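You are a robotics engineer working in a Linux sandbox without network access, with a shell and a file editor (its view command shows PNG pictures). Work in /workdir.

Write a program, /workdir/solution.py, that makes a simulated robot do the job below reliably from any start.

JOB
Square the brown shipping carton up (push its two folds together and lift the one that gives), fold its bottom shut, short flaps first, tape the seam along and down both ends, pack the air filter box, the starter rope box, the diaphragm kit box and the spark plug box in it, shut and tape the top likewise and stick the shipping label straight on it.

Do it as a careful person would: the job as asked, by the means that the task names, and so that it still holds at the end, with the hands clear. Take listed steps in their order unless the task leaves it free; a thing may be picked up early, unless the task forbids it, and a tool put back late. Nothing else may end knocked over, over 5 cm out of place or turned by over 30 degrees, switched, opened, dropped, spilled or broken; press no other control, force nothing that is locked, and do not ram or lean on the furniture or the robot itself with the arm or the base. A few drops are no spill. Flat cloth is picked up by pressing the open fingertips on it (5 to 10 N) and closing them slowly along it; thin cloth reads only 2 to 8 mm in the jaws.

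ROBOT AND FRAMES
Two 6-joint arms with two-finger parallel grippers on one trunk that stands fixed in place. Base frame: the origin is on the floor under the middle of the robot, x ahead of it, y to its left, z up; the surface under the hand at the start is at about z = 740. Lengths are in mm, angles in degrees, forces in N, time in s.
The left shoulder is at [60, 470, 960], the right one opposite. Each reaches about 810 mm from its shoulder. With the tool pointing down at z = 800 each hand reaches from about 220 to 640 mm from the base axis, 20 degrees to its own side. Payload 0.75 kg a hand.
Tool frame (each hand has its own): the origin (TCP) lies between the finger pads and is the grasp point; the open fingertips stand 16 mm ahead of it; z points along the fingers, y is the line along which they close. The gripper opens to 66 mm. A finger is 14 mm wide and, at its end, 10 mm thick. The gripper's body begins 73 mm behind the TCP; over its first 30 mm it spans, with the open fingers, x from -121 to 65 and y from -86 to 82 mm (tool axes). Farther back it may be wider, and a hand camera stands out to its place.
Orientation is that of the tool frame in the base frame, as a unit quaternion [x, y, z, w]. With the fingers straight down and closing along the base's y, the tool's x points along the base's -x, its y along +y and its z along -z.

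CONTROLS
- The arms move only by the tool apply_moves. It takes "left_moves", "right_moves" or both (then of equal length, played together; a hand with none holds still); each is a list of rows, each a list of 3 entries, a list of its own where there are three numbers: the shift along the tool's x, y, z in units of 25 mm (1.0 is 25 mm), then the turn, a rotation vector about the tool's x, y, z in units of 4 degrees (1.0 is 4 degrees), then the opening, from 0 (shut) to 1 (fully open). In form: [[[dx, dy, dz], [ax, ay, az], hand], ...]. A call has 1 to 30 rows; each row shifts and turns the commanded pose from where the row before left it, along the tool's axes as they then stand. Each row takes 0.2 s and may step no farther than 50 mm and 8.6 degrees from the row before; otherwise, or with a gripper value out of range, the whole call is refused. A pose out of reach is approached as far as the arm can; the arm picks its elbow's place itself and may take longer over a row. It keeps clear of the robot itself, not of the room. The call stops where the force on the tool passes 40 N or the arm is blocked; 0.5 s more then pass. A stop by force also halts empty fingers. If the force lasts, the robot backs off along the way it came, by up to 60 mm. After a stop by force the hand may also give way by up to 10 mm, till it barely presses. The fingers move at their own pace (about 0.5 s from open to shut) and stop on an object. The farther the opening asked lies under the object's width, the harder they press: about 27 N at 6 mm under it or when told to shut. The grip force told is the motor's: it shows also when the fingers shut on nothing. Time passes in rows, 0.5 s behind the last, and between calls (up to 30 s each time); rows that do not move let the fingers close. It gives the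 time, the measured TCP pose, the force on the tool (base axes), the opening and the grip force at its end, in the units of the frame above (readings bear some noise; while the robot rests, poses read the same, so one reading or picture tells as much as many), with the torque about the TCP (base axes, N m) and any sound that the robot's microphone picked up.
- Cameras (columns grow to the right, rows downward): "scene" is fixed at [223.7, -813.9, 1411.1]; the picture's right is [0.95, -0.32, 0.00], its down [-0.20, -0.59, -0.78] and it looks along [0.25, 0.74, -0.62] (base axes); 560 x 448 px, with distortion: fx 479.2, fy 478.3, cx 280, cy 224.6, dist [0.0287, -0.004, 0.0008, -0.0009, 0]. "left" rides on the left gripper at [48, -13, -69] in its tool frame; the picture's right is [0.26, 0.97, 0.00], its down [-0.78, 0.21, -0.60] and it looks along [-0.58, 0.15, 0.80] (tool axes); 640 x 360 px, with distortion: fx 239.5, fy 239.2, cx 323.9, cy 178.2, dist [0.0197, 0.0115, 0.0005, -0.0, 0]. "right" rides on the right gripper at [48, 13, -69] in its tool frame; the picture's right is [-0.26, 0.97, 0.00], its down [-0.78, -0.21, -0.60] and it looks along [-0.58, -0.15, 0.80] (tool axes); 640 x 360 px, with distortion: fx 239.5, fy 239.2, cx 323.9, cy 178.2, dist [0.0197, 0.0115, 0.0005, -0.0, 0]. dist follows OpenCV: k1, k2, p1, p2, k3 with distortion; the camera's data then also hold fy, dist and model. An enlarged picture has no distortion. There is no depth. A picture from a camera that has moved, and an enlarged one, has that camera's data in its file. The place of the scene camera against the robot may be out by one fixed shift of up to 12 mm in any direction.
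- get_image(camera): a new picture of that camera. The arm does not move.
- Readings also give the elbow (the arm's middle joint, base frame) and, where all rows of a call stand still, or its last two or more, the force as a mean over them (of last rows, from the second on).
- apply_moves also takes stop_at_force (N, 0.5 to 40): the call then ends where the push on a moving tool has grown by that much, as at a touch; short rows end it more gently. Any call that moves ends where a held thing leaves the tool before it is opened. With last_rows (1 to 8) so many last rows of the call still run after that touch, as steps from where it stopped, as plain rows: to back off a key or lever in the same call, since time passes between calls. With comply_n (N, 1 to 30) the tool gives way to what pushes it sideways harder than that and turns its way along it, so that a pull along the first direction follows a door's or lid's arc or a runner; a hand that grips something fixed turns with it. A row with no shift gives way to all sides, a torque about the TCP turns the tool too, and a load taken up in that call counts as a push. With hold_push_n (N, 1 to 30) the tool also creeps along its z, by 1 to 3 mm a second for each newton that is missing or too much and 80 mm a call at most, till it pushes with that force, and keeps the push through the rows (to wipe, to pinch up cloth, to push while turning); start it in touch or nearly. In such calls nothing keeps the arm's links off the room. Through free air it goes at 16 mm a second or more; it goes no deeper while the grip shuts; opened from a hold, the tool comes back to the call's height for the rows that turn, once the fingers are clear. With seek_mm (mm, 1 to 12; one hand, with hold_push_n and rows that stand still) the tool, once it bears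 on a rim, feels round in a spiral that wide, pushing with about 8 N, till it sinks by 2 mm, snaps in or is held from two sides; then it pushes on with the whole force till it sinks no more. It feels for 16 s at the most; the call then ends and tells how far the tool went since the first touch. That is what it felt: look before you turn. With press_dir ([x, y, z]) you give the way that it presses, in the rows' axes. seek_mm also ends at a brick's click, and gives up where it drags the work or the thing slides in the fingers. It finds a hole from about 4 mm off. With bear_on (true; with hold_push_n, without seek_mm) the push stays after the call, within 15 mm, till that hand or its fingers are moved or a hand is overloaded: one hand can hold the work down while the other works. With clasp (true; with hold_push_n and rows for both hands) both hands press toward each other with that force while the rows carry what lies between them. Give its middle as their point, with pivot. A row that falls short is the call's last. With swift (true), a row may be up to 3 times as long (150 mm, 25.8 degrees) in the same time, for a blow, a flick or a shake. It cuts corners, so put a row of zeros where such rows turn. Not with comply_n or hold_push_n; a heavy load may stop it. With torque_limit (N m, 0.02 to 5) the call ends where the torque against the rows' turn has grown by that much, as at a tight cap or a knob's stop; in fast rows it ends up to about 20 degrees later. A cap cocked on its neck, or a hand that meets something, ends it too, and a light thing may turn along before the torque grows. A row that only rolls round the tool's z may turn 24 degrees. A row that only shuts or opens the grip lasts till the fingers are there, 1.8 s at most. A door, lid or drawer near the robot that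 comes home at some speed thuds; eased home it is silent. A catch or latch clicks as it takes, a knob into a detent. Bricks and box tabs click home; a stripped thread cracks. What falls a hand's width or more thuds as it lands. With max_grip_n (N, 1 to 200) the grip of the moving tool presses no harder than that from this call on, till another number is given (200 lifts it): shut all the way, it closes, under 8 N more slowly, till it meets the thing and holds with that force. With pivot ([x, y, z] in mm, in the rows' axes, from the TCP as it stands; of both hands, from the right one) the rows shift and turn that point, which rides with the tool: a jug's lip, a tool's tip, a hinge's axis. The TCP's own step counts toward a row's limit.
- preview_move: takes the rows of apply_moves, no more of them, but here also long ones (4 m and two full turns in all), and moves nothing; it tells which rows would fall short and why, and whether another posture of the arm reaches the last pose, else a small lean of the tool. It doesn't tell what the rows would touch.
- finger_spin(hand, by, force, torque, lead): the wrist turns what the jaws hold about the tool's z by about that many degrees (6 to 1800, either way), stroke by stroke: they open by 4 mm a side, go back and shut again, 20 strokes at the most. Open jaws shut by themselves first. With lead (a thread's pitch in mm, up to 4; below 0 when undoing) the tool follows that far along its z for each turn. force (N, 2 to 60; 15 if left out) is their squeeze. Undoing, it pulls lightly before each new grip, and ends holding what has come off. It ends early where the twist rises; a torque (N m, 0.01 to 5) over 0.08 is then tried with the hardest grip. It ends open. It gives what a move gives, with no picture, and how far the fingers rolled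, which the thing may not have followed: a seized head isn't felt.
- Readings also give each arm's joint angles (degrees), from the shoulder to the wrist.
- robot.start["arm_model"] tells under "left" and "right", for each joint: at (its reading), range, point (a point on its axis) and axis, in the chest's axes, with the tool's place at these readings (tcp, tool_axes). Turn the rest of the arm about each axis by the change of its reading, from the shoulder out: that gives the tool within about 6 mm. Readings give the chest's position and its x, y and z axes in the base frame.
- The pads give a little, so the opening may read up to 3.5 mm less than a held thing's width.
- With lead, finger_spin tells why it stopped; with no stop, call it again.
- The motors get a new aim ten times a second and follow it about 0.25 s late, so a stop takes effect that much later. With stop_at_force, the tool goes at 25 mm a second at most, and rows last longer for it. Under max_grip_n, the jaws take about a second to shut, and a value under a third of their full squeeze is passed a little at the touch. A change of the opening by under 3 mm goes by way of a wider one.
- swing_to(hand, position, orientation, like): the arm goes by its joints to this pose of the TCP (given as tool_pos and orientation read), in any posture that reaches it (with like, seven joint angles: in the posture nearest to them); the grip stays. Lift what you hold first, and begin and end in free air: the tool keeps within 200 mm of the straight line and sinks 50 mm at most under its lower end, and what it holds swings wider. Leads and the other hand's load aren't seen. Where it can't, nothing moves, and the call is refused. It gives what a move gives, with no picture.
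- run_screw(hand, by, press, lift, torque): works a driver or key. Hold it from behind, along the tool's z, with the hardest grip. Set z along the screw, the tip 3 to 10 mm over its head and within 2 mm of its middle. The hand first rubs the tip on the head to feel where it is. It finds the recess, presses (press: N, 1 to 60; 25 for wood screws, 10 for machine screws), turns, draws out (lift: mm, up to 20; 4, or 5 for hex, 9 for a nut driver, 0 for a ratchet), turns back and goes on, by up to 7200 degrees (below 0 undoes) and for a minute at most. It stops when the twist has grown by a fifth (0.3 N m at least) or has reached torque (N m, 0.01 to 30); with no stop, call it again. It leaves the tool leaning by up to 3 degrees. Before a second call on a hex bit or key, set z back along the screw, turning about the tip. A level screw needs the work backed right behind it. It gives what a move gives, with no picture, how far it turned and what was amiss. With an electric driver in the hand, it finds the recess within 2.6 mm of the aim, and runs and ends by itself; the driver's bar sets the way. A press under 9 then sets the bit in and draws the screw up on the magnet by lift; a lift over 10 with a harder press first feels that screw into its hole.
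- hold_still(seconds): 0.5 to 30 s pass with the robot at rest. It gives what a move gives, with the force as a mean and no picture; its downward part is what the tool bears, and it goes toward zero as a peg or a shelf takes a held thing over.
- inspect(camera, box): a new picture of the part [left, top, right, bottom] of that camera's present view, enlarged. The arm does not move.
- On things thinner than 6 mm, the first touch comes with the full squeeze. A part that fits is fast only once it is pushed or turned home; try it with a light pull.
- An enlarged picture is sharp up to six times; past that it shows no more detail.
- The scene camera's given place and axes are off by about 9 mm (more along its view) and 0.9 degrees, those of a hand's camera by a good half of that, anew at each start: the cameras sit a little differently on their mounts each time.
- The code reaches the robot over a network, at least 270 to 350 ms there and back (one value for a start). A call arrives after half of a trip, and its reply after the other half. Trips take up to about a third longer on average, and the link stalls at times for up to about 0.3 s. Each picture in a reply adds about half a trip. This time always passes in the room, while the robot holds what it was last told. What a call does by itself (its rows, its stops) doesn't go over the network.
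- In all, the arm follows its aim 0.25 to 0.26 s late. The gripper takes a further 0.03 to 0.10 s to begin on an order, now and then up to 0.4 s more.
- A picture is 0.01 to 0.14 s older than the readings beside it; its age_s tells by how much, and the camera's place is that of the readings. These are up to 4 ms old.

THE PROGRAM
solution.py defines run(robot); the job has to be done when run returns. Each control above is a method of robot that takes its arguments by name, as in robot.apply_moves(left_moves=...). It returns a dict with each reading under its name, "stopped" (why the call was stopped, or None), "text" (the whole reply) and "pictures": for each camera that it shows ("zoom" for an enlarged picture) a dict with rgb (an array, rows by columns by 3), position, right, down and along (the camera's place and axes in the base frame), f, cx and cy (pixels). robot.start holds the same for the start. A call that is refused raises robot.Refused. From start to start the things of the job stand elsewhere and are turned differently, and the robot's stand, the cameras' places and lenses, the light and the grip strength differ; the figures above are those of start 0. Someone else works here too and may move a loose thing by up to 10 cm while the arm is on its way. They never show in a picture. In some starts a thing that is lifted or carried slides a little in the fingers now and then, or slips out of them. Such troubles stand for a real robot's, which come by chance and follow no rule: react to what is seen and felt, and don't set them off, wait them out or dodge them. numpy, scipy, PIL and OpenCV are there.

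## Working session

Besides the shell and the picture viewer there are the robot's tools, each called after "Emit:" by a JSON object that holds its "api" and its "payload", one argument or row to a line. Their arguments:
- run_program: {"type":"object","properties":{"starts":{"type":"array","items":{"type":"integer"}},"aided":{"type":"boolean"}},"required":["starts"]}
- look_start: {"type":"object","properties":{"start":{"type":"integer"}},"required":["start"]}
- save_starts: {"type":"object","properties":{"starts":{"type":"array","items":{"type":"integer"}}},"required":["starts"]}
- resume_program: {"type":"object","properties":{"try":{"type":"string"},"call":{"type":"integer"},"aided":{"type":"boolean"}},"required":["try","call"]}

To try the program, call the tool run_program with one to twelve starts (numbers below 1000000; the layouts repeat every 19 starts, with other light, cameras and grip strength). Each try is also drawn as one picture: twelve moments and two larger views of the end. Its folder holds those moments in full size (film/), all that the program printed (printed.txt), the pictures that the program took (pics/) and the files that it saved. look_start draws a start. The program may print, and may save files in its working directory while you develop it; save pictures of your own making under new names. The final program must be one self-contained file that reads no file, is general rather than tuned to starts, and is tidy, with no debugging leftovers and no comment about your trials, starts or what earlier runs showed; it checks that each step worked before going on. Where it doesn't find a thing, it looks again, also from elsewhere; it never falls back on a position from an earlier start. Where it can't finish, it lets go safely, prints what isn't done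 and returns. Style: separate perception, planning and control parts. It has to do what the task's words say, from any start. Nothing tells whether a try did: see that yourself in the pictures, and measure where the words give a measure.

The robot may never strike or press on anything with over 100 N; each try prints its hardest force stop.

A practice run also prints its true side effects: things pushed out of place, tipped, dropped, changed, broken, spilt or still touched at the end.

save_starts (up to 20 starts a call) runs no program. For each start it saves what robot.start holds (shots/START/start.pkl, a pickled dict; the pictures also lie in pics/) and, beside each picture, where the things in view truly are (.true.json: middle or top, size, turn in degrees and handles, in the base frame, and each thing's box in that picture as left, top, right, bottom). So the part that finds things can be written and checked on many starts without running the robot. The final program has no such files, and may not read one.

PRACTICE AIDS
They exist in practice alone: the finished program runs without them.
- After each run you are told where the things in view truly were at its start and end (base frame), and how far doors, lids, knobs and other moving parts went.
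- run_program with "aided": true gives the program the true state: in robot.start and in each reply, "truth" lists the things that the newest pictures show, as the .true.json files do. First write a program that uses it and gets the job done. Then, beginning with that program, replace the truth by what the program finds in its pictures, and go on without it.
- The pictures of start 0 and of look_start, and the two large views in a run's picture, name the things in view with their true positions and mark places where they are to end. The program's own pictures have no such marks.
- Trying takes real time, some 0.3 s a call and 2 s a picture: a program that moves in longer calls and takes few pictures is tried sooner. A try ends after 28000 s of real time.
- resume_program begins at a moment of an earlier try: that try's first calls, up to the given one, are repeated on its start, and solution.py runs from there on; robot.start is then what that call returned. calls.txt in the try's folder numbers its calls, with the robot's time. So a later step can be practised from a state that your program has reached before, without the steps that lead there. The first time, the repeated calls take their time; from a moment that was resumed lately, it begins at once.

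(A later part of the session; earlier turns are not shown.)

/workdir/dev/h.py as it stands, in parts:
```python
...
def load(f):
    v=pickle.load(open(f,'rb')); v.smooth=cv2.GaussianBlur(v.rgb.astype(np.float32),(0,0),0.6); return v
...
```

Emit:
{"api": "run_program", "payload": {
  "starts": [205,206,207,208,209,210,211,212]
}}

```text
start 205: the program ran to its end; ended at 2169 s after 848 calls; force stops 0; side effects: none; picture: runs/081_start205/film.png
truly, at the start (base frame, mm): brown shipping carton middle [405.0, 55.0, 742.0], turned -90.0 degrees; air filter box middle [526.0, 354.0, 757.0], turned -155.0 degrees; brown shipping carton inside top [360.0, 55.0, 818.0], turned -90.0 degrees; starter rope box middle [584.0, 65.0, 755.0], turned -19.0 degrees; diaphragm kit box middle [620.0, 243.0, 751.0], turned -47.0 degrees; spark plug box middle [307.0, 214.0, 753.0], turned 87.0 degrees; shipping label middle [605.0, -170.0, 815.0], turned -90.0 degrees; brown shipping carton back bottom flap middle [316.0, -95.0, 751.0], turned to 0.0 degrees (shut 90.0, open 0.0); brown shipping carton back wall middle [405.0, -95.0, 751.0], turned to 178.0 degrees (shut 90.0, open 0.0); brown shipping carton back top flap middle [494.0, -95.0, 751.0], turned to 0.0 degrees (shut 90.0, open 0.0); brown shipping carton front bottom flap middle [316.0, 55.0, 742.0], turned to 0.0 degrees (shut 90.0, open 0.0); brown shipping carton left bottom flap middle [320.0, 90.0, 748.0], turned to 0.0 degrees (shut 90.0, open 0.0); brown shipping carton left wall middle [405.0, 90.0, 748.0], turned to 2.0 degrees (shut 90.0, open 0.0); brown shipping carton front top flap middle [494.0, 55.0, 742.0], turned to 0.0 degrees (shut 90.0, open 0.0); brown shipping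 carton left top flap middle [490.0, 90.0, 748.0], turned to 0.0 degrees (shut 90.0, open 0.0); red tape gun middle [449.0, -346.0, 769.0], turned 10.0 degrees
truly, at the end (base frame, mm): brown shipping carton middle [486.0, 95.0, 792.0], turned -93.0 degrees; shipping label middle [381.0, 96.0, 845.0], turned -3.0 degrees; red tape gun middle [449.0, -346.0, 769.0], turned 11.0 degrees; brown shipping carton left wall middle [415.0, 208.0, 792.0], turned to 87.4 degrees (shut 90.0, open 0.0); brown shipping carton left top flap middle [414.0, 169.0, 839.0], turned to 89.9 degrees (shut 90.0, open 0.0); brown shipping carton back top flap middle [370.0, 95.0, 843.0], turned to 90.2 degrees (shut 90.0, open 0.0); brown shipping carton front top flap middle [448.0, 97.0, 843.0], turned to 90.2 degrees (shut 90.0, open 0.0)
truly, parts that move: brown shipping carton back bottom flap turns from 90 (shut) to 0 (open) degrees: 0 at the start, -1.5 to 90.3 on the way, 90 at the end; brown shipping carton back wall turns from 90 (shut) to 0 (open) degrees: 178 at the start, 45 to 178 on the way, 92.6 at the end; brown shipping carton back top flap turns from 90 (shut) to 0 (open) degrees: 0 at the start, -39.9 to 90.3 on the way, 90.2 at the end; brown shipping carton front bottom flap turns from 90 (shut) to 0 (open) degrees: 0 at the start, -1.5 to 90.3 on the way, 90 at the end; brown shipping carton left bottom flap turns from 90 (shut) to 0 (open) degrees: 0 at the start, 0 to 107.6 on the way, 89.7 at the end; brown shipping carton left wall turns from 90 (shut) to 0 (open) degrees: 2 at the start, 2 to 135 on the way, 87.4 at the end; brown shipping carton front top flap turns from 90 (shut) to 0 (open) degrees: 0 at the start, -42.4 to 90.4 on the way, 90.2 at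 the end; brown shipping carton left top flap turns from 90 (shut) to 0 (open) degrees: 0 at the start, 0 to 99.8 on the way, 89.9 at the end
Mishap: the tape gun has slid in the fingers.
Mishap: the tape is missing on the left end and the right end.
Done: the carton is packed, taped and labelled.

start 206: the program ran to its end; ended at 1382 s after 561 calls; force stops 0; side effects: none; picture: runs/081_start206/film.png
truly, at the start (base frame, mm): brown shipping carton middle [426.0, -78.0, 742.0], turned -102.0 degrees; air filter box middle [387.0, 201.0, 757.0], turned -144.0 degrees; brown shipping carton inside top [382.0, -69.0, 818.0], turned -102.0 degrees; starter rope box middle [609.0, 53.0, 755.0], turned -149.0 degrees; diaphragm kit box middle [517.0, 151.0, 751.0], turned 56.0 degrees; spark plug box middle [369.0, 94.0, 753.0], turned 150.0 degrees; shipping label middle [669.0, -262.0, 815.0], turned -91.0 degrees; brown shipping carton back wall middle [396.0, -225.0, 751.0], turned to 178.0 degrees (shut 90.0, open 0.0); brown shipping carton back bottom flap middle [309.0, -207.0, 751.0], turned to 0.0 degrees (shut 90.0, open 0.0); brown shipping carton back top flap middle [483.0, -243.0, 751.0], turned to 0.0 degrees (shut 90.0, open 0.0); brown shipping carton front bottom flap middle [339.0, -60.0, 742.0], turned to 0.0 degrees (shut 90.0, open 0.0); brown shipping carton left wall middle [433.0, -44.0, 748.0], turned to 2.0 degrees (shut 90.0, open 0.0); brown shipping carton left bottom flap middle [350.0, -26.0, 748.0], turned to 0.0 degrees (shut 90.0, open 0.0); brown shipping carton front top flap middle [513.0, -96.0, 742.0], turned to 0.0 degrees (shut 90.0, open 0.0); brown shipping carton left top flap middle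 [516.0, -61.0, 748.0], turned to 0.0 degrees (shut 90.0, open 0.0); label feeder middle [695.0, -263.0, 777.0], turned -91.0 degrees
truly, at the end (base frame, mm): brown shipping carton middle [473.0, 98.0, 792.0], turned -93.0 degrees; shipping label middle [368.0, 103.0, 845.0], turned -3.0 degrees; brown shipping carton left wall middle [401.0, 210.0, 792.0], turned to 87.4 degrees (shut 90.0, open 0.0); brown shipping carton left top flap middle [401.0, 172.0, 839.0], turned to 89.9 degrees (shut 90.0, open 0.0); red tape gun middle [568.0, -459.0, 769.0], turned -9.0 degrees; brown shipping carton back top flap middle [357.0, 97.0, 843.0], turned to 90.2 degrees (shut 90.0, open 0.0); brown shipping carton front top flap middle [434.0, 100.0, 843.0], turned to 90.2 degrees (shut 90.0, open 0.0)
truly, parts that move: brown shipping carton back wall turns from 90 (shut) to 0 (open) degrees: 178 at the start, 45 to 178 on the way, 92.6 at the end; brown shipping carton back bottom flap turns from 90 (shut) to 0 (open) degrees: 0 at the start, -1.5 to 90.3 on the way, 90 at the end; brown shipping carton back top flap turns from 90 (shut) to 0 (open) degrees: 0 at the start, -44.3 to 90.4 on the way, 90.2 at the end; brown shipping carton front bottom flap turns from 90 (shut) to 0 (open) degrees: 0 at the start, -1.4 to 90.4 on the way, 90 at the end; brown shipping carton left wall turns from 90 (shut) to 0 (open) degrees: 2 at the start, 2 to 135 on the way, 87.4 at the end; brown shipping carton left bottom flap turns from 90 (shut) to 0 (open) degrees: 0 at the start, 0 to 110 on the way, 89.7 at the end; brown shipping carton front top flap turns from 90 (shut) to 0 (open) degrees: 0 at the start, -38.8 to 90.3 on the way, 90.2 at the end; brown shipping carton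 left top flap turns from 90 (shut) to 0 (open) degrees: 0 at the start, 0 to 107.5 on the way, 89.9 at the end
Done: the carton is packed, taped and labelled.

start 207: the program ran to its end; ended at 1392 s after 556 calls; force stops 0; side effects: none; picture: runs/081_start207/film.png
truly, at the start (base frame, mm): brown shipping carton middle [421.0, -128.0, 742.0], turned -74.0 degrees; air filter box middle [334.0, 171.0, 757.0], turned -40.0 degrees; brown shipping carton inside top [379.0, -140.0, 818.0], turned -74.0 degrees; starter rope box middle [472.0, 82.0, 755.0], turned 52.0 degrees; diaphragm kit box middle [569.0, 110.0, 751.0], turned -71.0 degrees; spark plug box middle [610.0, -111.0, 753.0], turned -47.0 degrees; shipping label middle [640.0, -308.0, 815.0], turned -83.0 degrees; brown shipping carton left bottom flap middle [330.0, -117.0, 748.0], turned to 0.0 degrees (shut 90.0, open 0.0); brown shipping carton front bottom flap middle [336.0, -152.0, 742.0], turned to 0.0 degrees (shut 90.0, open 0.0); brown shipping carton left wall middle [412.0, -94.0, 748.0], turned to 2.0 degrees (shut 90.0, open 0.0); brown shipping carton back bottom flap middle [377.0, -296.0, 751.0], turned to 0.0 degrees (shut 90.0, open 0.0); brown shipping carton left top flap middle [493.0, -71.0, 748.0], turned to 0.0 degrees (shut 90.0, open 0.0); brown shipping carton back wall middle [463.0, -272.0, 751.0], turned to 178.0 degrees (shut 90.0, open 0.0); brown shipping carton front top flap middle [507.0, -103.0, 742.0], turned to 0.0 degrees (shut 90.0, open 0.0); brown shipping carton back top flap middle [548.0, -247.0, 751.0], turned to 0.0 degrees (shut 90.0, open 0.0)
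truly, at the end (base frame, mm): brown shipping carton middle [488.0, 95.0, 792.0], turned -94.0 degrees; shipping label middle [384.0, 97.0, 845.0], turned -4.0 degrees; red tape gun middle [480.0, -531.0, 769.0], turned 27.0 degrees; brown shipping carton left wall middle [418.0, 208.0, 792.0], turned to 87.5 degrees (shut 90.0, open 0.0); brown shipping carton left top flap middle [417.0, 170.0, 839.0], turned to 89.9 degrees (shut 90.0, open 0.0); brown shipping carton back top flap middle [372.0, 96.0, 843.0], turned to 90.2 degrees (shut 90.0, open 0.0); brown shipping carton front top flap middle [450.0, 97.0, 843.0], turned to 90.2 degrees (shut 90.0, open 0.0)
truly, parts that move: brown shipping carton left bottom flap turns from 90 (shut) to 0 (open) degrees: 0 at the start, 0 to 112.2 on the way, 89.7 at the end; brown shipping carton front bottom flap turns from 90 (shut) to 0 (open) degrees: 0 at the start, -1.5 to 90.5 on the way, 90 at the end; brown shipping carton left wall turns from 90 (shut) to 0 (open) degrees: 2 at the start, 2 to 135 on the way, 87.5 at the end; brown shipping carton back bottom flap turns from 90 (shut) to 0 (open) degrees: 0 at the start, -1.3 to 90.3 on the way, 90 at the end; brown shipping carton left top flap turns from 90 (shut) to 0 (open) degrees: 0 at the start, 0 to 105.6 on the way, 89.9 at the end; brown shipping carton back wall turns from 90 (shut) to 0 (open) degrees: 178 at the start, 45 to 178 on the way, 92.5 at the end; brown shipping carton front top flap turns from 90 (shut) to 0 (open) degrees: 0 at the start, -41.8 to 90.3 on the way, 90.2 at the end; brown shipping carton back top flap turns from 90 (shut) to 0 (open) degrees: 0 at the start, -41.7 to 90.4 on the way, 90.2 at the end
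Done: the carton is packed, taped and labelled.

start 208: the program ran to its end; ended at 739 s after 294 calls; force stops 1, the hardest at 40 N; side effects: none; picture: runs/081_start208/film.png
truly, at the start (base frame, mm): brown shipping carton middle [451.0, 21.0, 742.0], turned -99.0 degrees; air filter box middle [346.0, 216.0, 757.0], turned -115.0 degrees; brown shipping carton inside top [406.0, 28.0, 818.0], turned -99.0 degrees; starter rope box middle [669.0, 200.0, 755.0], turned 125.0 degrees; diaphragm kit box middle [513.0, 352.0, 751.0], turned -66.0 degrees; spark plug box middle [459.0, 191.0, 753.0], turned 6.0 degrees; shipping label middle [663.0, -138.0, 815.0], turned -91.0 degrees; brown shipping carton back bottom flap middle [340.0, -113.0, 751.0], turned to 0.0 degrees (shut 90.0, open 0.0); brown shipping carton back wall middle [428.0, -127.0, 751.0], turned to 178.0 degrees (shut 90.0, open 0.0); brown shipping carton front bottom flap middle [363.0, 35.0, 742.0], turned to 0.0 degrees (shut 90.0, open 0.0); brown shipping carton back top flap middle [515.0, -141.0, 751.0], turned to 0.0 degrees (shut 90.0, open 0.0); brown shipping carton left bottom flap middle [372.0, 69.0, 748.0], turned to 0.0 degrees (shut 90.0, open 0.0); brown shipping carton left wall middle [456.0, 56.0, 748.0], turned to 2.0 degrees (shut 90.0, open 0.0); brown shipping carton front top flap middle [538.0, 8.0, 742.0], turned to 0.0 degrees (shut 90.0, open 0.0); brown shipping carton left top flap middle [540.0, 43.0, 748.0], turned to 0.0 degrees (shut 90.0, open 0.0); label feeder middle [689.0, -139.0, 777.0], turned -91.0 degrees
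truly, at the end (base frame, mm): brown shipping carton middle [402.0, -39.0, 866.0], turned -57.0 degrees; air filter box middle [348.0, 320.0, 757.0], turned -90.0 degrees; brown shipping carton inside top [466.0, 3.0, 911.0], turned -57.0 degrees; starter rope box middle [411.0, 463.0, 755.0], turned 90.0 degrees; diaphragm kit box middle [331.0, 431.0, 751.0], turned -91.0 degrees; spark plug box middle [418.0, 360.0, 753.0], turned 90.0 degrees; shipping label middle [663.0, -138.0, 815.0], turned -91.0 degrees; red tape gun middle [576.0, -383.0, 769.0], turned -16.0 degrees; brown shipping carton left wall middle [407.0, 94.0, 866.0], turned to 87.5 degrees (shut 90.0, open 0.0); brown shipping carton left bottom flap middle [425.0, 64.0, 928.0], turned to 66.6 degrees (shut 90.0, open 0.0)
truly, parts that move: brown shipping carton back bottom flap turns from 90 (shut) to 0 (open) degrees: 0 at the start, -1.5 to 0 on the way, -1.4 at the end; brown shipping carton back wall turns from 90 (shut) to 0 (open) degrees: 178 at the start, 45 to 178 on the way, 92.5 at the end; brown shipping carton front bottom flap turns from 90 (shut) to 0 (open) degrees: 0 at the start, -1.5 to 1.1 on the way, 0.9 at the end; brown shipping carton back top flap turns from 90 (shut) to 0 (open) degrees: 0 at the start, -1.3 to 4.6 on the way, 4.6 at the end; brown shipping carton left bottom flap turns from 90 (shut) to 0 (open) degrees: 0 at the start, 0 to 111.4 on the way, 66.6 at the end; brown shipping carton left wall turns from 90 (shut) to 0 (open) degrees: 2 at the start, 2 to 135 on the way, 87.5 at the end; brown shipping carton front top flap turns from 90 (shut) to 0 (open) degrees: 0 at the start, -3.4 to 0.1 on the way, -3.4 at the end; brown shipping carton left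 top flap turns from 90 (shut) to 0 (open) degrees: 0 at the start, 0 to 0.8 on the way, 0.8 at the end
Mishap: the air filter box was missed.
Mishap: stopped in row 16 (right hand): the force on the tool passed its limit at 40 N (the readings are from after the stop); the commanded pose is now the measured one.
Mishap: the right hand cannot reach along its way to [502. -69. 920.].
Mishap: the carton is no longer where it was.
Mishap: the carton is no longer where it was.
Mishap: the carton is no longer where it was.
Mishap: the right hand cannot reach along its way to [503. -68. 920.].
Not done (the right hand cannot reach along its way to [503. -68. 920.]): shutting and taping the bottom; turning the carton upright; opening the top wide; packing the air filter box; packing the starter rope box; packing the diaphragm kit box; packing the spark plug box; shutting and taping the top; sticking the label on; getting the hands clear.

start 209: the program ran to its end; ended at 1764 s after 695 calls; force stops 0; side effects: none; picture: runs/081_start209/film.png
truly, at the start (base frame, mm): brown shipping carton middle [392.0, -119.0, 742.0], turned -68.0 degrees; air filter box middle [629.0, -78.0, 757.0], turned -34.0 degrees; brown shipping carton inside top [350.0, -136.0, 818.0], turned -68.0 degrees; starter rope box middle [482.0, 85.0, 755.0], turned -110.0 degrees; diaphragm kit box middle [554.0, 179.0, 751.0], turned -163.0 degrees; spark plug box middle [322.0, 76.0, 753.0], turned 12.0 degrees; shipping label middle [681.0, -361.0, 815.0], turned -113.0 degrees; brown shipping carton left wall middle [378.0, -87.0, 748.0], turned to 2.0 degrees (shut 90.0, open 0.0); brown shipping carton left top flap middle [457.0, -55.0, 748.0], turned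 to 0.0 degrees (shut 90.0, open 0.0); brown shipping carton left bottom flap middle [300.0, -119.0, 748.0], turned to 0.0 degrees (shut 90.0, open 0.0); brown shipping carton front bottom flap middle [309.0, -153.0, 742.0], turned to 0.0 degrees (shut 90.0, open 0.0); brown shipping carton back bottom flap middle [365.0, -292.0, 751.0], turned to 0.0 degrees (shut 90.0, open 0.0); brown shipping carton front top flap middle [474.0, -86.0, 742.0], turned to 0.0 degrees (shut 90.0, open 0.0); brown shipping carton back wall middle [448.0, -258.0, 751.0], turned to 178.0 degrees (shut 90.0, open 0.0); brown shipping carton right bottom flap middle [382.0, -323.0, 744.0], turned to -0.0 degrees (shut 90.0, open 0.0); brown shipping carton right wall middle [461.0, -291.0, 744.0], turned to 2.0 degrees (shut 90.0, open 0.0)
truly, at the end (base frame, mm): brown shipping carton middle [322.0, 97.0, 792.0], turned 87.0 degrees; shipping label middle [373.0, 103.0, 845.0], turned -3.0 degrees; red tape gun middle [491.0, -556.0, 769.0], turned -4.0 degrees; brown shipping carton right wall middle [405.0, 208.0, 792.0], turned to 87.4 degrees (shut 90.0, open 0.0); brown shipping carton right top flap middle [404.0, 170.0, 839.0], turned to 89.8 degrees (shut 90.0, open 0.0); brown shipping carton front top flap middle [360.0, 95.0, 843.0], turned to 90.2 degrees (shut 90.0, open 0.0); brown shipping carton back top flap middle [438.0, 98.0, 843.0], turned to 90.0 degrees (shut 90.0, open 0.0)
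truly, parts that move: brown shipping carton left wall turns from 90 (shut) to 0 (open) degrees: 2 at the start, 2 to 135 on the way, 87.4 at the end; brown shipping carton left top flap turns from 90 (shut) to 0 (open) degrees: 0 at the start, 0 to 98.2 on the way, 89.8 at the end; brown shipping carton left bottom flap turns from 90 (shut) to 0 (open) degrees: 0 at the start, 0 to 111.5 on the way, 89.7 at the end; brown shipping carton front bottom flap turns from 90 (shut) to 0 (open) degrees: 0 at the start, -1.5 to 90.7 on the way, 90 at the end; brown shipping carton back bottom flap turns from 90 (shut) to 0 (open) degrees: 0 at the start, -1.5 to 90.3 on the way, 90 at the end; brown shipping carton front top flap turns from 90 (shut) to 0 (open) degrees: 0 at the start, -40.8 to 90.4 on the way, 90.2 at the end; brown shipping carton back wall turns from 90 (shut) to 0 (open) degrees: 178 at the start, 45 to 178 on the way, 92.6 at the end; brown shipping carton right bottom flap turns from 90 (shut) to 0 (open) degrees: -0 at the start, -0 to 97.7 on the way, 89.7 at the end
Done: the carton is packed, taped and labelled.

start 210: the program ran to its end; ended at 1465 s after 581 calls; force stops 1, the hardest at 40 N; side effects: none; picture: runs/081_start210/film.png
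truly, at the start (base frame, mm): brown shipping carton middle [422.0, 65.0, 742.0], turned -83.0 degrees; air filter box middle [355.0, 353.0, 757.0], turned -18.0 degrees; brown shipping carton inside top [378.0, 60.0, 818.0], turned -83.0 degrees; starter rope box middle [638.0, 90.0, 755.0], turned -119.0 degrees; diaphragm kit box middle [545.0, 366.0, 751.0], turned 44.0 degrees; spark plug box middle [569.0, 236.0, 753.0], turned 107.0 degrees; shipping label middle [636.0, -152.0, 815.0], turned -104.0 degrees; brown shipping carton left wall middle [418.0, 100.0, 748.0], turned to 2.0 degrees (shut 90.0, open 0.0); brown shipping carton left top flap middle [503.0, 109.0, 748.0], turned to 0.0 degrees (shut 90.0, open 0.0); brown shipping carton left bottom flap middle [334.0, 90.0, 748.0], turned to 0.0 degrees (shut 90.0, open 0.0); brown shipping carton front top flap middle [511.0, 75.0, 742.0], turned to 0.0 degrees (shut 90.0, open 0.0); brown shipping carton front bottom flap middle [334.0, 55.0, 742.0], turned to 0.0 degrees (shut 90.0, open 0.0)
truly, at the end (base frame, mm): brown shipping carton middle [464.0, 105.0, 792.0], turned -92.0 degrees; shipping label middle [363.0, 102.0, 845.0], turned -2.0 degrees; brown shipping carton left wall middle [390.0, 215.0, 792.0], turned to 87.5 degrees (shut 90.0, open 0.0); brown shipping carton left top flap middle [391.0, 177.0, 839.0], turned to 89.8 degrees (shut 90.0, open 0.0); red tape gun middle [569.0, -372.0, 769.0], turned 12.0 degrees; brown shipping carton back top flap middle [349.0, 102.0, 843.0], turned to 90.1 degrees (shut 90.0, open 0.0); brown shipping carton front top flap middle [426.0, 106.0, 843.0], turned to 90.1 degrees (shut 90.0, open 0.0)
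truly, parts that move: brown shipping carton left wall turns from 90 (shut) to 0 (open) degrees: 2 at the start, 2 to 135 on the way, 87.5 at the end; brown shipping carton left top flap turns from 90 (shut) to 0 (open) degrees: 0 at the start, 0 to 112.3 on the way, 89.8 at the end; brown shipping carton left bottom flap turns from 90 (shut) to 0 (open) degrees: 0 at the start, 0 to 112.1 on the way, 89.7 at the end; brown shipping carton front top flap turns from 90 (shut) to 0 (open) degrees: 0 at the start, -37.8 to 90.3 on the way, 90.1 at the end; brown shipping carton front bottom flap turns from 90 (shut) to 0 (open) degrees: 0 at the start, -1.5 to 90.6 on the way, 90 at the end; brown shipping carton back bottom flap turns from 90 (shut) to 0 (open) degrees: 0 at the start, -1.5 to 90.3 on the way, 90 at the end; brown shipping carton right wall turns from 90 (shut) to 0 (open) degrees: 2 at the start, 2 to 135 on the way, 87.5 at the end; brown shipping carton back wall turns from 90 (shut) to 0 (open) degrees: 178 at the start, 45 to 178 on the way, 92.5 at the end
Mishap: stopped in row 1 (left hand): the force on the tool passed its limit at 40 N (the readings are from after the stop); the commanded pose is now the measured one.
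Done: the carton is packed, taped and labelled.

start 211: the program ran to its end; ended at 2582 s after 1050 calls; force stops 0; side effects: none; picture: runs/081_start211/film.png
truly, at the start (base frame, mm): brown shipping carton middle [403.0, -21.0, 742.0], turned -111.0 degrees; air filter box middle [307.0, 298.0, 757.0], turned 37.0 degrees; brown shipping carton inside top [362.0, -6.0, 818.0], turned -111.0 degrees; starter rope box middle [542.0, 252.0, 755.0], turned 91.0 degrees; diaphragm kit box middle [619.0, 77.0, 751.0], turned 90.0 degrees; spark plug box middle [429.0, 226.0, 753.0], turned 176.0 degrees; shipping label middle [604.0, -196.0, 815.0], turned -105.0 degrees; brown shipping carton back wall middle [350.0, -162.0, 751.0], turned to 178.0 degrees (shut 90.0, open 0.0); brown shipping carton back bottom flap middle [267.0, -130.0, 751.0], turned to 0.0 degrees (shut 90.0, open 0.0); brown shipping carton front bottom flap middle [320.0, 10.0, 742.0], turned to 0.0 degrees (shut 90.0, open 0.0); brown shipping carton back top flap middle [433.0, -193.0, 751.0], turned to 0.0 degrees (shut 90.0, open 0.0); brown shipping carton left wall middle [416.0, 11.0, 748.0], turned to 2.0 degrees (shut 90.0, open 0.0); brown shipping carton left bottom flap middle [336.0, 42.0, 748.0], turned to 0.0 degrees (shut 90.0, open 0.0); brown shipping carton front top flap middle [486.0, -53.0, 742.0], turned to 0.0 degrees (shut 90.0, open 0.0); brown shipping carton left top flap middle [495.0, -19.0, 748.0], turned to 0.0 degrees (shut 90.0, open 0.0); label feeder middle [629.0, -203.0, 777.0], turned -105.0 degrees
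truly, at the end (base frame, mm): brown shipping carton middle [490.0, 89.0, 792.0], turned -94.0 degrees; shipping label middle [386.0, 91.0, 845.0], turned -4.0 degrees; brown shipping carton left wall middle [421.0, 203.0, 792.0], turned to 87.4 degrees (shut 90.0, open 0.0); brown shipping carton left top flap middle [420.0, 165.0, 839.0], turned to 89.9 degrees (shut 90.0, open 0.0); red tape gun middle [557.0, -413.0, 769.0], turned -4.0 degrees; brown shipping carton back top flap middle [374.0, 91.0, 843.0], turned to 90.2 degrees (shut 90.0, open 0.0); brown shipping carton front top flap middle [452.0, 92.0, 843.0], turned to 90.2 degrees (shut 90.0, open 0.0)
truly, parts that move: brown shipping carton back wall turns from 90 (shut) to 0 (open) degrees: 178 at the start, 45 to 178 on the way, 92.6 at the end; brown shipping carton back bottom flap turns from 90 (shut) to 0 (open) degrees: 0 at the start, -1.5 to 90.3 on the way, 90 at the end; brown shipping carton front bottom flap turns from 90 (shut) to 0 (open) degrees: 0 at the start, -1.5 to 90.6 on the way, 90 at the end; brown shipping carton back top flap turns from 90 (shut) to 0 (open) degrees: 0 at the start, -43.3 to 90.3 on the way, 90.2 at the end; brown shipping carton left wall turns from 90 (shut) to 0 (open) degrees: 2 at the start, 2 to 135 on the way, 87.4 at the end; brown shipping carton left bottom flap turns from 90 (shut) to 0 (open) degrees: 0 at the start, 0 to 111 on the way, 89.7 at the end; brown shipping carton front top flap turns from 90 (shut) to 0 (open) degrees: 0 at the start, -40.9 to 90.5 on the way, 90.2 at the end; brown shipping carton left top flap turns from 90 (shut) to 0 (open) degrees: 0 at the start, 0 to 96.3 on the way, 89.9 at the end
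Mishap: the tape gun has slid in the fingers.
Mishap: the tape gun has slid in the fingers.
Mishap: the tape gun has slid in the fingers.
Mishap: the tape gun has slid in the fingers.
Mishap: the tape gun has slid in the fingers.
Mishap: the tape gun has slid in the fingers.
Mishap: the tape gun has slid in the fingers.
Mishap: the tape gun has slid in the fingers.
Mishap: the tape gun has slid in the fingers.
Mishap: the tape gun has slid in the fingers.
Mishap: the tape gun has slid in the fingers.
Mishap: the tape gun has slid in the fingers.
Done: the carton is packed, taped and labelled.

start 212: the program ran to its end; ended at 2592 s after 996 calls; force stops 0; side effects: none; picture: runs/081_start212/film.png
truly, at the start (base frame, mm): brown shipping carton middle [317.0, -71.0, 742.0], turned -107.0 degrees; air filter box middle [346.0, 282.0, 757.0], turned -125.0 degrees; brown shipping carton inside top [274.0, -58.0, 818.0], turned -107.0 degrees; starter rope box middle [387.0, 149.0, 755.0], turned -76.0 degrees; diaphragm kit box middle [494.0, 47.0, 751.0], turned -125.0 degrees; spark plug box middle [497.0, 154.0, 753.0], turned 115.0 degrees; shipping label middle [515.0, -258.0, 815.0], turned -99.0 degrees; brown shipping carton back top flap middle [357.0, -241.0, 751.0], turned to 0.0 degrees (shut 90.0, open 0.0); brown shipping carton back wall middle [273.0, -215.0, 751.0], turned to 178.0 degrees (shut 90.0, open 0.0); brown shipping carton front top flap middle [402.0, -98.0, 742.0], turned to 0.0 degrees (shut 90.0, open 0.0); brown shipping carton left top flap middle [408.0, -63.0, 748.0], turned to 0.0 degrees (shut 90.0, open 0.0); brown shipping carton left wall middle [327.0, -38.0, 748.0], turned to 2.0 degrees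 (shut 90.0, open 0.0); label feeder middle [540.0, -262.0, 777.0], turned -99.0 degrees; brown shipping carton back bottom flap middle [188.0, -189.0, 751.0], turned to 0.0 degrees (shut 90.0, open 0.0); brown shipping carton front bottom flap middle [232.0, -45.0, 742.0], turned to 0.0 degrees (shut 90.0, open 0.0); brown shipping carton left bottom flap middle [246.0, -13.0, 748.0], turned to 0.0 degrees (shut 90.0, open 0.0)
truly, at the end (base frame, mm): brown shipping carton middle [476.0, 97.0, 792.0], turned -91.0 degrees; shipping label middle [373.0, 94.0, 845.0], turned -2.0 degrees; red tape gun middle [453.0, -464.0, 769.0], turned -6.0 degrees; brown shipping carton left wall middle [401.0, 207.0, 792.0], turned to 87.4 degrees (shut 90.0, open 0.0); brown shipping carton left top flap middle [402.0, 169.0, 839.0], turned to 89.9 degrees (shut 90.0, open 0.0); label feeder middle [540.0, -262.0, 777.0], turned -99.0 degrees; brown shipping carton back top flap middle [360.0, 93.0, 843.0], turned to 90.2 degrees (shut 90.0, open 0.0); brown shipping carton front top flap middle [438.0, 98.0, 843.0], turned to 90.2 degrees (shut 90.0, open 0.0)
truly, parts that move: brown shipping carton back top flap turns from 90 (shut) to 0 (open) degrees: 0 at the start, -40.1 to 90.3 on the way, 90.2 at the end; brown shipping carton back wall turns from 90 (shut) to 0 (open) degrees: 178 at the start, 45 to 178 on the way, 92.6 at the end; brown shipping carton front top flap turns from 90 (shut) to 0 (open) degrees: 0 at the start, -40.3 to 90.4 on the way, 90.2 at the end; brown shipping carton left top flap turns from 90 (shut) to 0 (open) degrees: 0 at the start, 0 to 96 on the way, 89.9 at the end; brown shipping carton left wall turns from 90 (shut) to 0 (open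) degrees: 2 at the start, 2 to 135 on the way, 87.4 at the end; brown shipping carton back bottom flap turns from 90 (shut) to 0 (open) degrees: 0 at the start, -1.5 to 90.3 on the way, 90 at the end; brown shipping carton front bottom flap turns from 90 (shut) to 0 (open) degrees: 0 at the start, -1.5 to 90.3 on the way, 90 at the end; brown shipping carton left bottom flap turns from 90 (shut) to 0 (open) degrees: 0 at the start, 0 to 107.4 on the way, 89.7 at the end
Mishap: stopped in row 1 (right hand): the held thing left the tool; the commanded pose is now the measured one.
Mishap: the tape gun has slid in the fingers.
Mishap: the tape is missing on the right end.
Mishap: the tape gun is stuck on the carton.
Done: the carton is packed, taped and labelled.
```

```bash
cd /workdir/runs/081_start208; ls; ls film | head -20; ls pics | wc -l; ls pics | tail -5; wc -l calls.txt; sed -n '205,294p' calls.txt | cut -c1-170
```

```text
calls.txt
film
film.png
pics
printed.txt
solution.py
00_0s.png
01_27s.png
02_66s.png
03_110s.png
04_150s.png
05_192s.png
06_226s.png
07_284s.png
08_352s.png
09_451s.png
10_595s.png
11_739s.png
116
324_left.png
326_right.json
326_right.png
332_left.json
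332_left.png
294 calls.txt
205 451.2 s apply_moves
206 451.5 s get_image
207 457.8 s apply_moves
208 463.3 s apply_moves
209 464.4 s apply_moves
210 465.4 s apply_moves
211 466.4 s apply_moves
212 466.8 s get_image
213 471.1 s apply_moves
214 473.1 s apply_moves
215 475.8 s apply_moves
216 483.2 s apply_moves
217 487.8 s apply_moves
218 492.0 s apply_moves
219 493.0 s apply_moves
220 494.2 s apply_moves
221 497.5 s apply_moves
222 498.8 s apply_moves
223 501.2 s apply_moves
224 507.0 s apply_moves
225 512.5 s apply_moves
226 515.9 s apply_moves
227 516.2 s get_image
228 519.5 s apply_moves
229 519.8 s get_image
230 554.0 s apply_moves
231 559.8 s apply_moves
232 560.9 s apply_moves
233 561.9 s apply_moves
234 563.0 s apply_moves
235 563.3 s get_image
236 564.8 s apply_moves
237 566.0 s apply_moves
238 569.4 s apply_moves
239 573.0 s apply_moves
240 576.3 s apply_moves
241 576.6 s get_image
242 580.0 s apply_moves
243 580.3 s get_image
244 595.2 s apply_moves
245 601.4 s apply_moves
246 602.5 s apply_moves
247 603.5 s apply_moves
248 604.6 s apply_moves
249 604.9 s get_image
250 606.4 s apply_moves
251 607.6 s apply_moves
252 611.0 s apply_moves
253 614.8 s apply_moves
254 618.0 s apply_moves
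255 618.3 s get_image
256 621.6 s apply_moves
257 622.0 s get_image
258 633.8 s apply_moves
259 640.1 s apply_moves
260 641.2 s apply_moves
261 642.5 s apply_moves
262 643.5 s apply_moves
263 643.8 s get_image
264 645.3 s apply_moves
265 646.6 s apply_moves
266 650.0 s apply_moves
267 653.3 s apply_moves
268 656.5 s apply_moves
269 656.9 s get_image
270 660.2 s apply_moves
271 660.6 s get_image
272 676.6 s apply_moves
273 682.9 s apply_moves
274 684.0 s apply_moves
275 685.0 s apply_moves
276 686.1 s apply_moves
277 686.4 s get_image
278 687.9 s apply_moves
279 689.3 s apply_moves
280 692.6 s apply_moves
281 696.0 s apply_moves
282 699.2 s apply_moves
283 699.5 s get_image
284 703.0 s apply_moves
285 703.3 s get_image
286 720.5 s apply_moves
287 726.5 s apply_moves
288 727.7 s apply_moves
289 728.8 s apply_moves
290 729.1 s get_image
291 730.7 s apply_moves
292 732.0 s apply_moves
293 735.4 s apply_moves
294 738.8 s apply_moves
```

View /workdir/runs/081_start208/film.png

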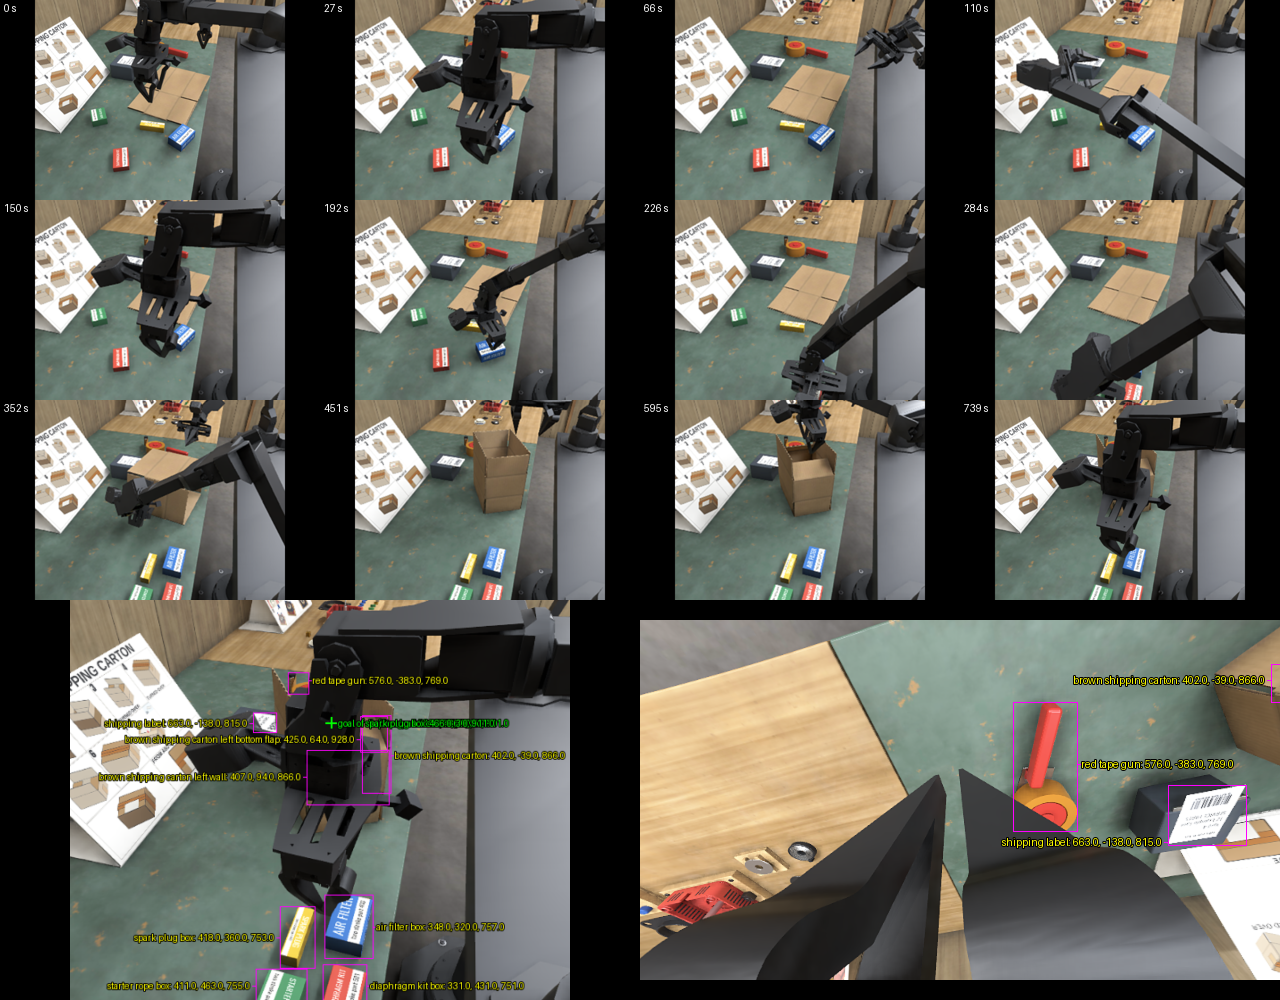

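```bash
cd /workdir/runs/081_start208; ls pics/*.png | sed 's/pics.//' | tr '\n' ' ' | cut -c1-1200; echo; cat printed.txt | head -3 | cut -c1-200; sed -n '180,206p' calls.txt | awk '{printf "%s:%s:%s ",$1,$2,substr($4,1,1)}'; cat pics/$(ls pics | grep json | tail -1) | cut -c1-600
```

```text
000_left.png 000_right.png 000_scene.png 005_right.png 008_right.png 011_right.png 015_right.png 019_right.png 021_right.png 025_right.png 028_right.png 032_left.png 034_left.png 038_left.png 042_left.png 044_left.png 050_left.png 053_left.png 057_left.png 059_left.png 061_left.png 065_right.png 068_right.png 075_left.png 090_left.png 094_left.png 113_left.png 134_left.png 153_left.png 170_right.png 177_left.png 178_right.png 190_left.png 192_right.png 208_left.png 212_right.png 215_left.png 217_right.png 226_left.png 227_right.png 236_left.png 241_right.png 247_left.png 264_left.png 266_right.png 273_left.png 279_left.png 281_right.png 288_left.png 294_left.png 296_right.png 303_left.png 309_left.png 311_right.png 318_left.png 324_left.png 326_right.png 332_left.png 

Mishap: the air filter box was missed.
Mishap: stopped in row 16 (right hand): the force on the tool passed its limit at 40 N (the readings are from after the stop); the commanded pose is now the measured one.
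Mishap: the right hand cannot reach along its way to [502. -69. 920.].
180:381.4:g 181:384.9:a 182:386.1:a 183:386.4:g 184:388.2:a 185:388.6:g 186:399.5:a 187:405.8:a 188:407.4:s 189:410.7:a 190:411.7:a 191:412.9:a 192:413.9:a 193:414.2:g 194:414.8:g 195:416.5:a 196:418.0:a 197:424.7:a 198:426.0:a 199:427.4:a 200:435.1:a 201:436.7:a 202:437.1:g 203:442.8:a 204:444.5:s 205:451.2:a 206:451.5:g {"position": [392.5, 84.2, 1110.3], "right": [-0.7473, 0.587, -0.3116], "down": [0.4219, 0.7813, 0.4598], "along": [0.5134, 0.2121, -0.8315], "f": 239.5, "cx": 323.9, "cy": 178.2, "fy": 239.2, "dist": [0.0197, 0.0115, 0.0005, -0.0, 0], "model": "radial", "age_s": 0.031}
```

```bash
cd /workdir/dev; cat > t_pp.py <<'E'
import sys,glob,cv2,json,numpy as np
ims=[]
for a in sys.argv[2:]:
    r,ns=a.split(':'); d=glob.glob(f'/workdir/runs/{r[:3]}_start{r[3:]}')[0]
    for n in ns.split(','):
        f=sorted(glob.glob(f'{d}/film/{int(n[1:]):02d}_*.png') if n[0]=='f' else glob.glob(f'{d}/pics/{int(n):03d}_*.png'))[0]
        im=cv2.imread(f); im=im if n[0]=='f' else im[::-1,::-1].copy()
        im=cv2.resize(im,(480,270),interpolation=cv2.INTER_AREA); cv2.putText(im,f'{r[3:]}:{f.split("/")[-1][:-4]}',(5,20),0,.6,(255,255,0),2); ims.append(im)
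c=int(sys.argv[1]); ims+=[ims[0]*0]*(-len(ims)%c); cv2.imwrite('/workdir/v/a.png',cv2.vconcat([cv2.hconcat(ims[k:k+c]) for k in range(0,len(ims),c)]))
E
python3 t_pp.py 3 081208:236,241,247,264,266,273,279,281,288
```

```text
(no output)
```

View /workdir/v/a.png

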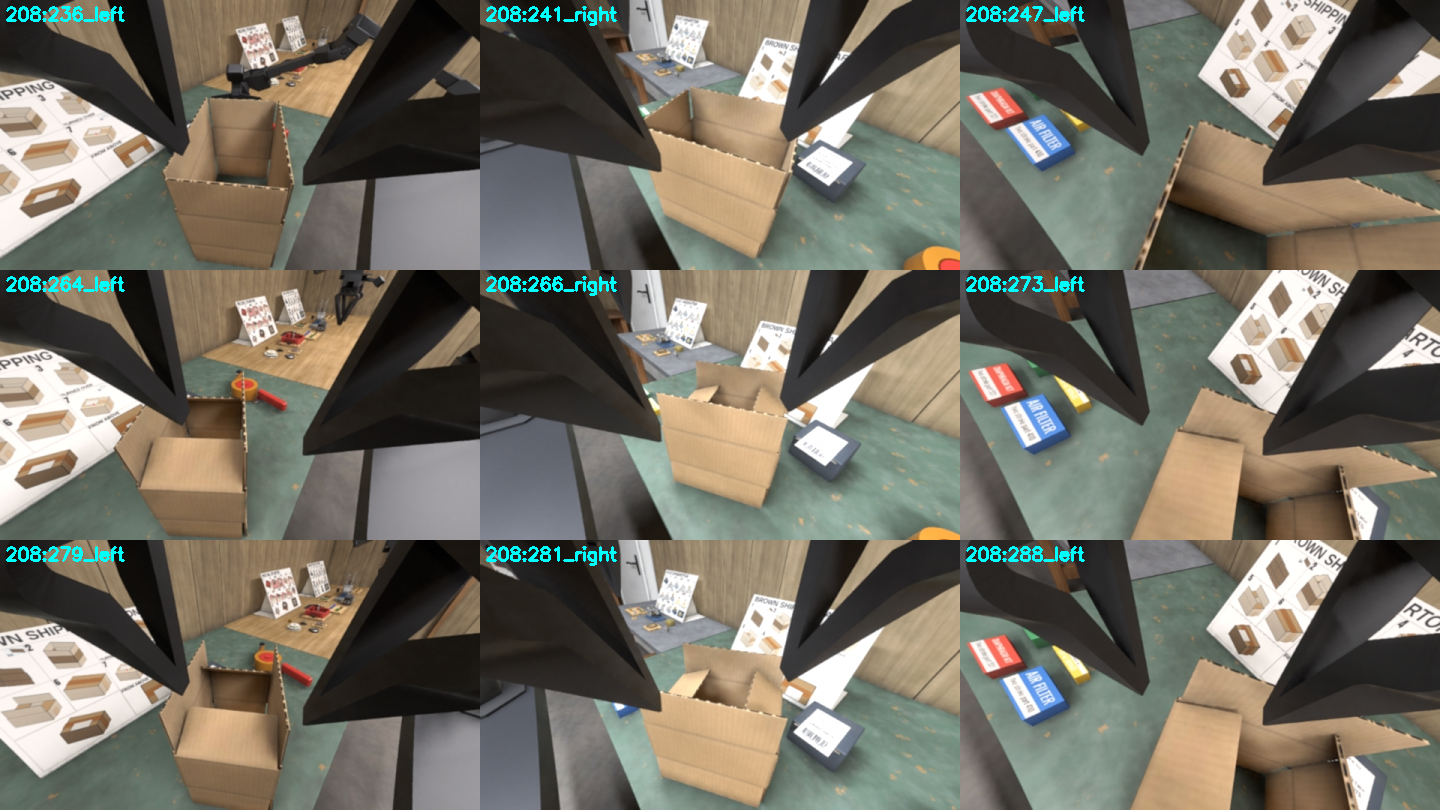

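```bash
cd /workdir/dev; cat > t_ev.py <<'E'
"""evidence sheet: python3 t_ev.py RUN k k ... ; per start: the close wall views that end each seal, and the label view"""
import sys,glob,cv2,json,numpy as np
rows=[]
def crop(f,tag,box=(170,50,470,310)):
    im=cv2.imread(f)[::-1,::-1]; im=cv2.resize(im[box[1]:box[3],box[0]:box[2]],(240,208),interpolation=cv2.INTER_AREA).copy()
    cv2.putText(im,tag,(3,14),0,.45,(255,255,0),1); return im
for k in sys.argv[2:]:
    d=f'/workdir/runs/{sys.argv[1]}_start{k}'; P=[]
    for f in sorted(glob.glob(d+'/pics/*_[lr]*.json'),key=lambda f:int(f.split('/')[-1].split('_')[0])):
        j=json.load(open(f)); P.append((int(f.split('/')[-1].split('_')[0]),f[-10:-5].strip('_'),np.array(j['position']),np.array(j['along']),f[:-4]+'png'))
    def close(p):
        a=p[3]; dip=np.degrees(np.arcsin(-a[2])); az=np.degrees(np.arctan2(a[1],a[0])); want=-62 if p[1]=='left' else 118
        return 25<dip<62 and abs((az-want+180)%360-180)<50 and np.hypot(*(p[2][:2]-(420,-28)))<400
    pairs=[(a,b) for a,b in zip(P,P[1:]) if a[1]=='left' and b[1]=='right' and close(a) and close(b)]
    if '-v' in sys.argv[0]: pass
    print(k,[(a[0],int(a[2][2]),b[0],int(b[2][2])) for a,b in pairs],'last',P[-1][0])
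    z=[b[2][2] for a,b in pairs]; bot=[p for p in pairs if p[1][2][2]>min(z)+40]; top=[p for p in pairs if p[1][2][2]<=min(z)+40]
    row=[]
    for name,g in(('bot',bot),('top',top)):
        row+=[crop(p[4],f'{k} {name} {p[1]} {p[0]}') for p in g[-1]] if g else [np.zeros((208,240,3),np.uint8)]*2
    row+=[crop(P[-2][4],f'{k} {P[-2][0]}'),crop(P[-1][4],f'{k} label {P[-1][0]}')]
    rows.append(cv2.hconcat(row))
cv2.imwrite('/workdir/v/a.png',cv2.vconcat(rows))
E
python3 t_ev.py 081 205 206 207 209 210 211 212
```

```text
205 [(167, 893, 168, 851)] last 910
206 [] last 613
207 [] last 608
209 [] last 752
210 [] last 635
211 [] last 1113
212 [(174, 884, 175, 852)] last 1058
```

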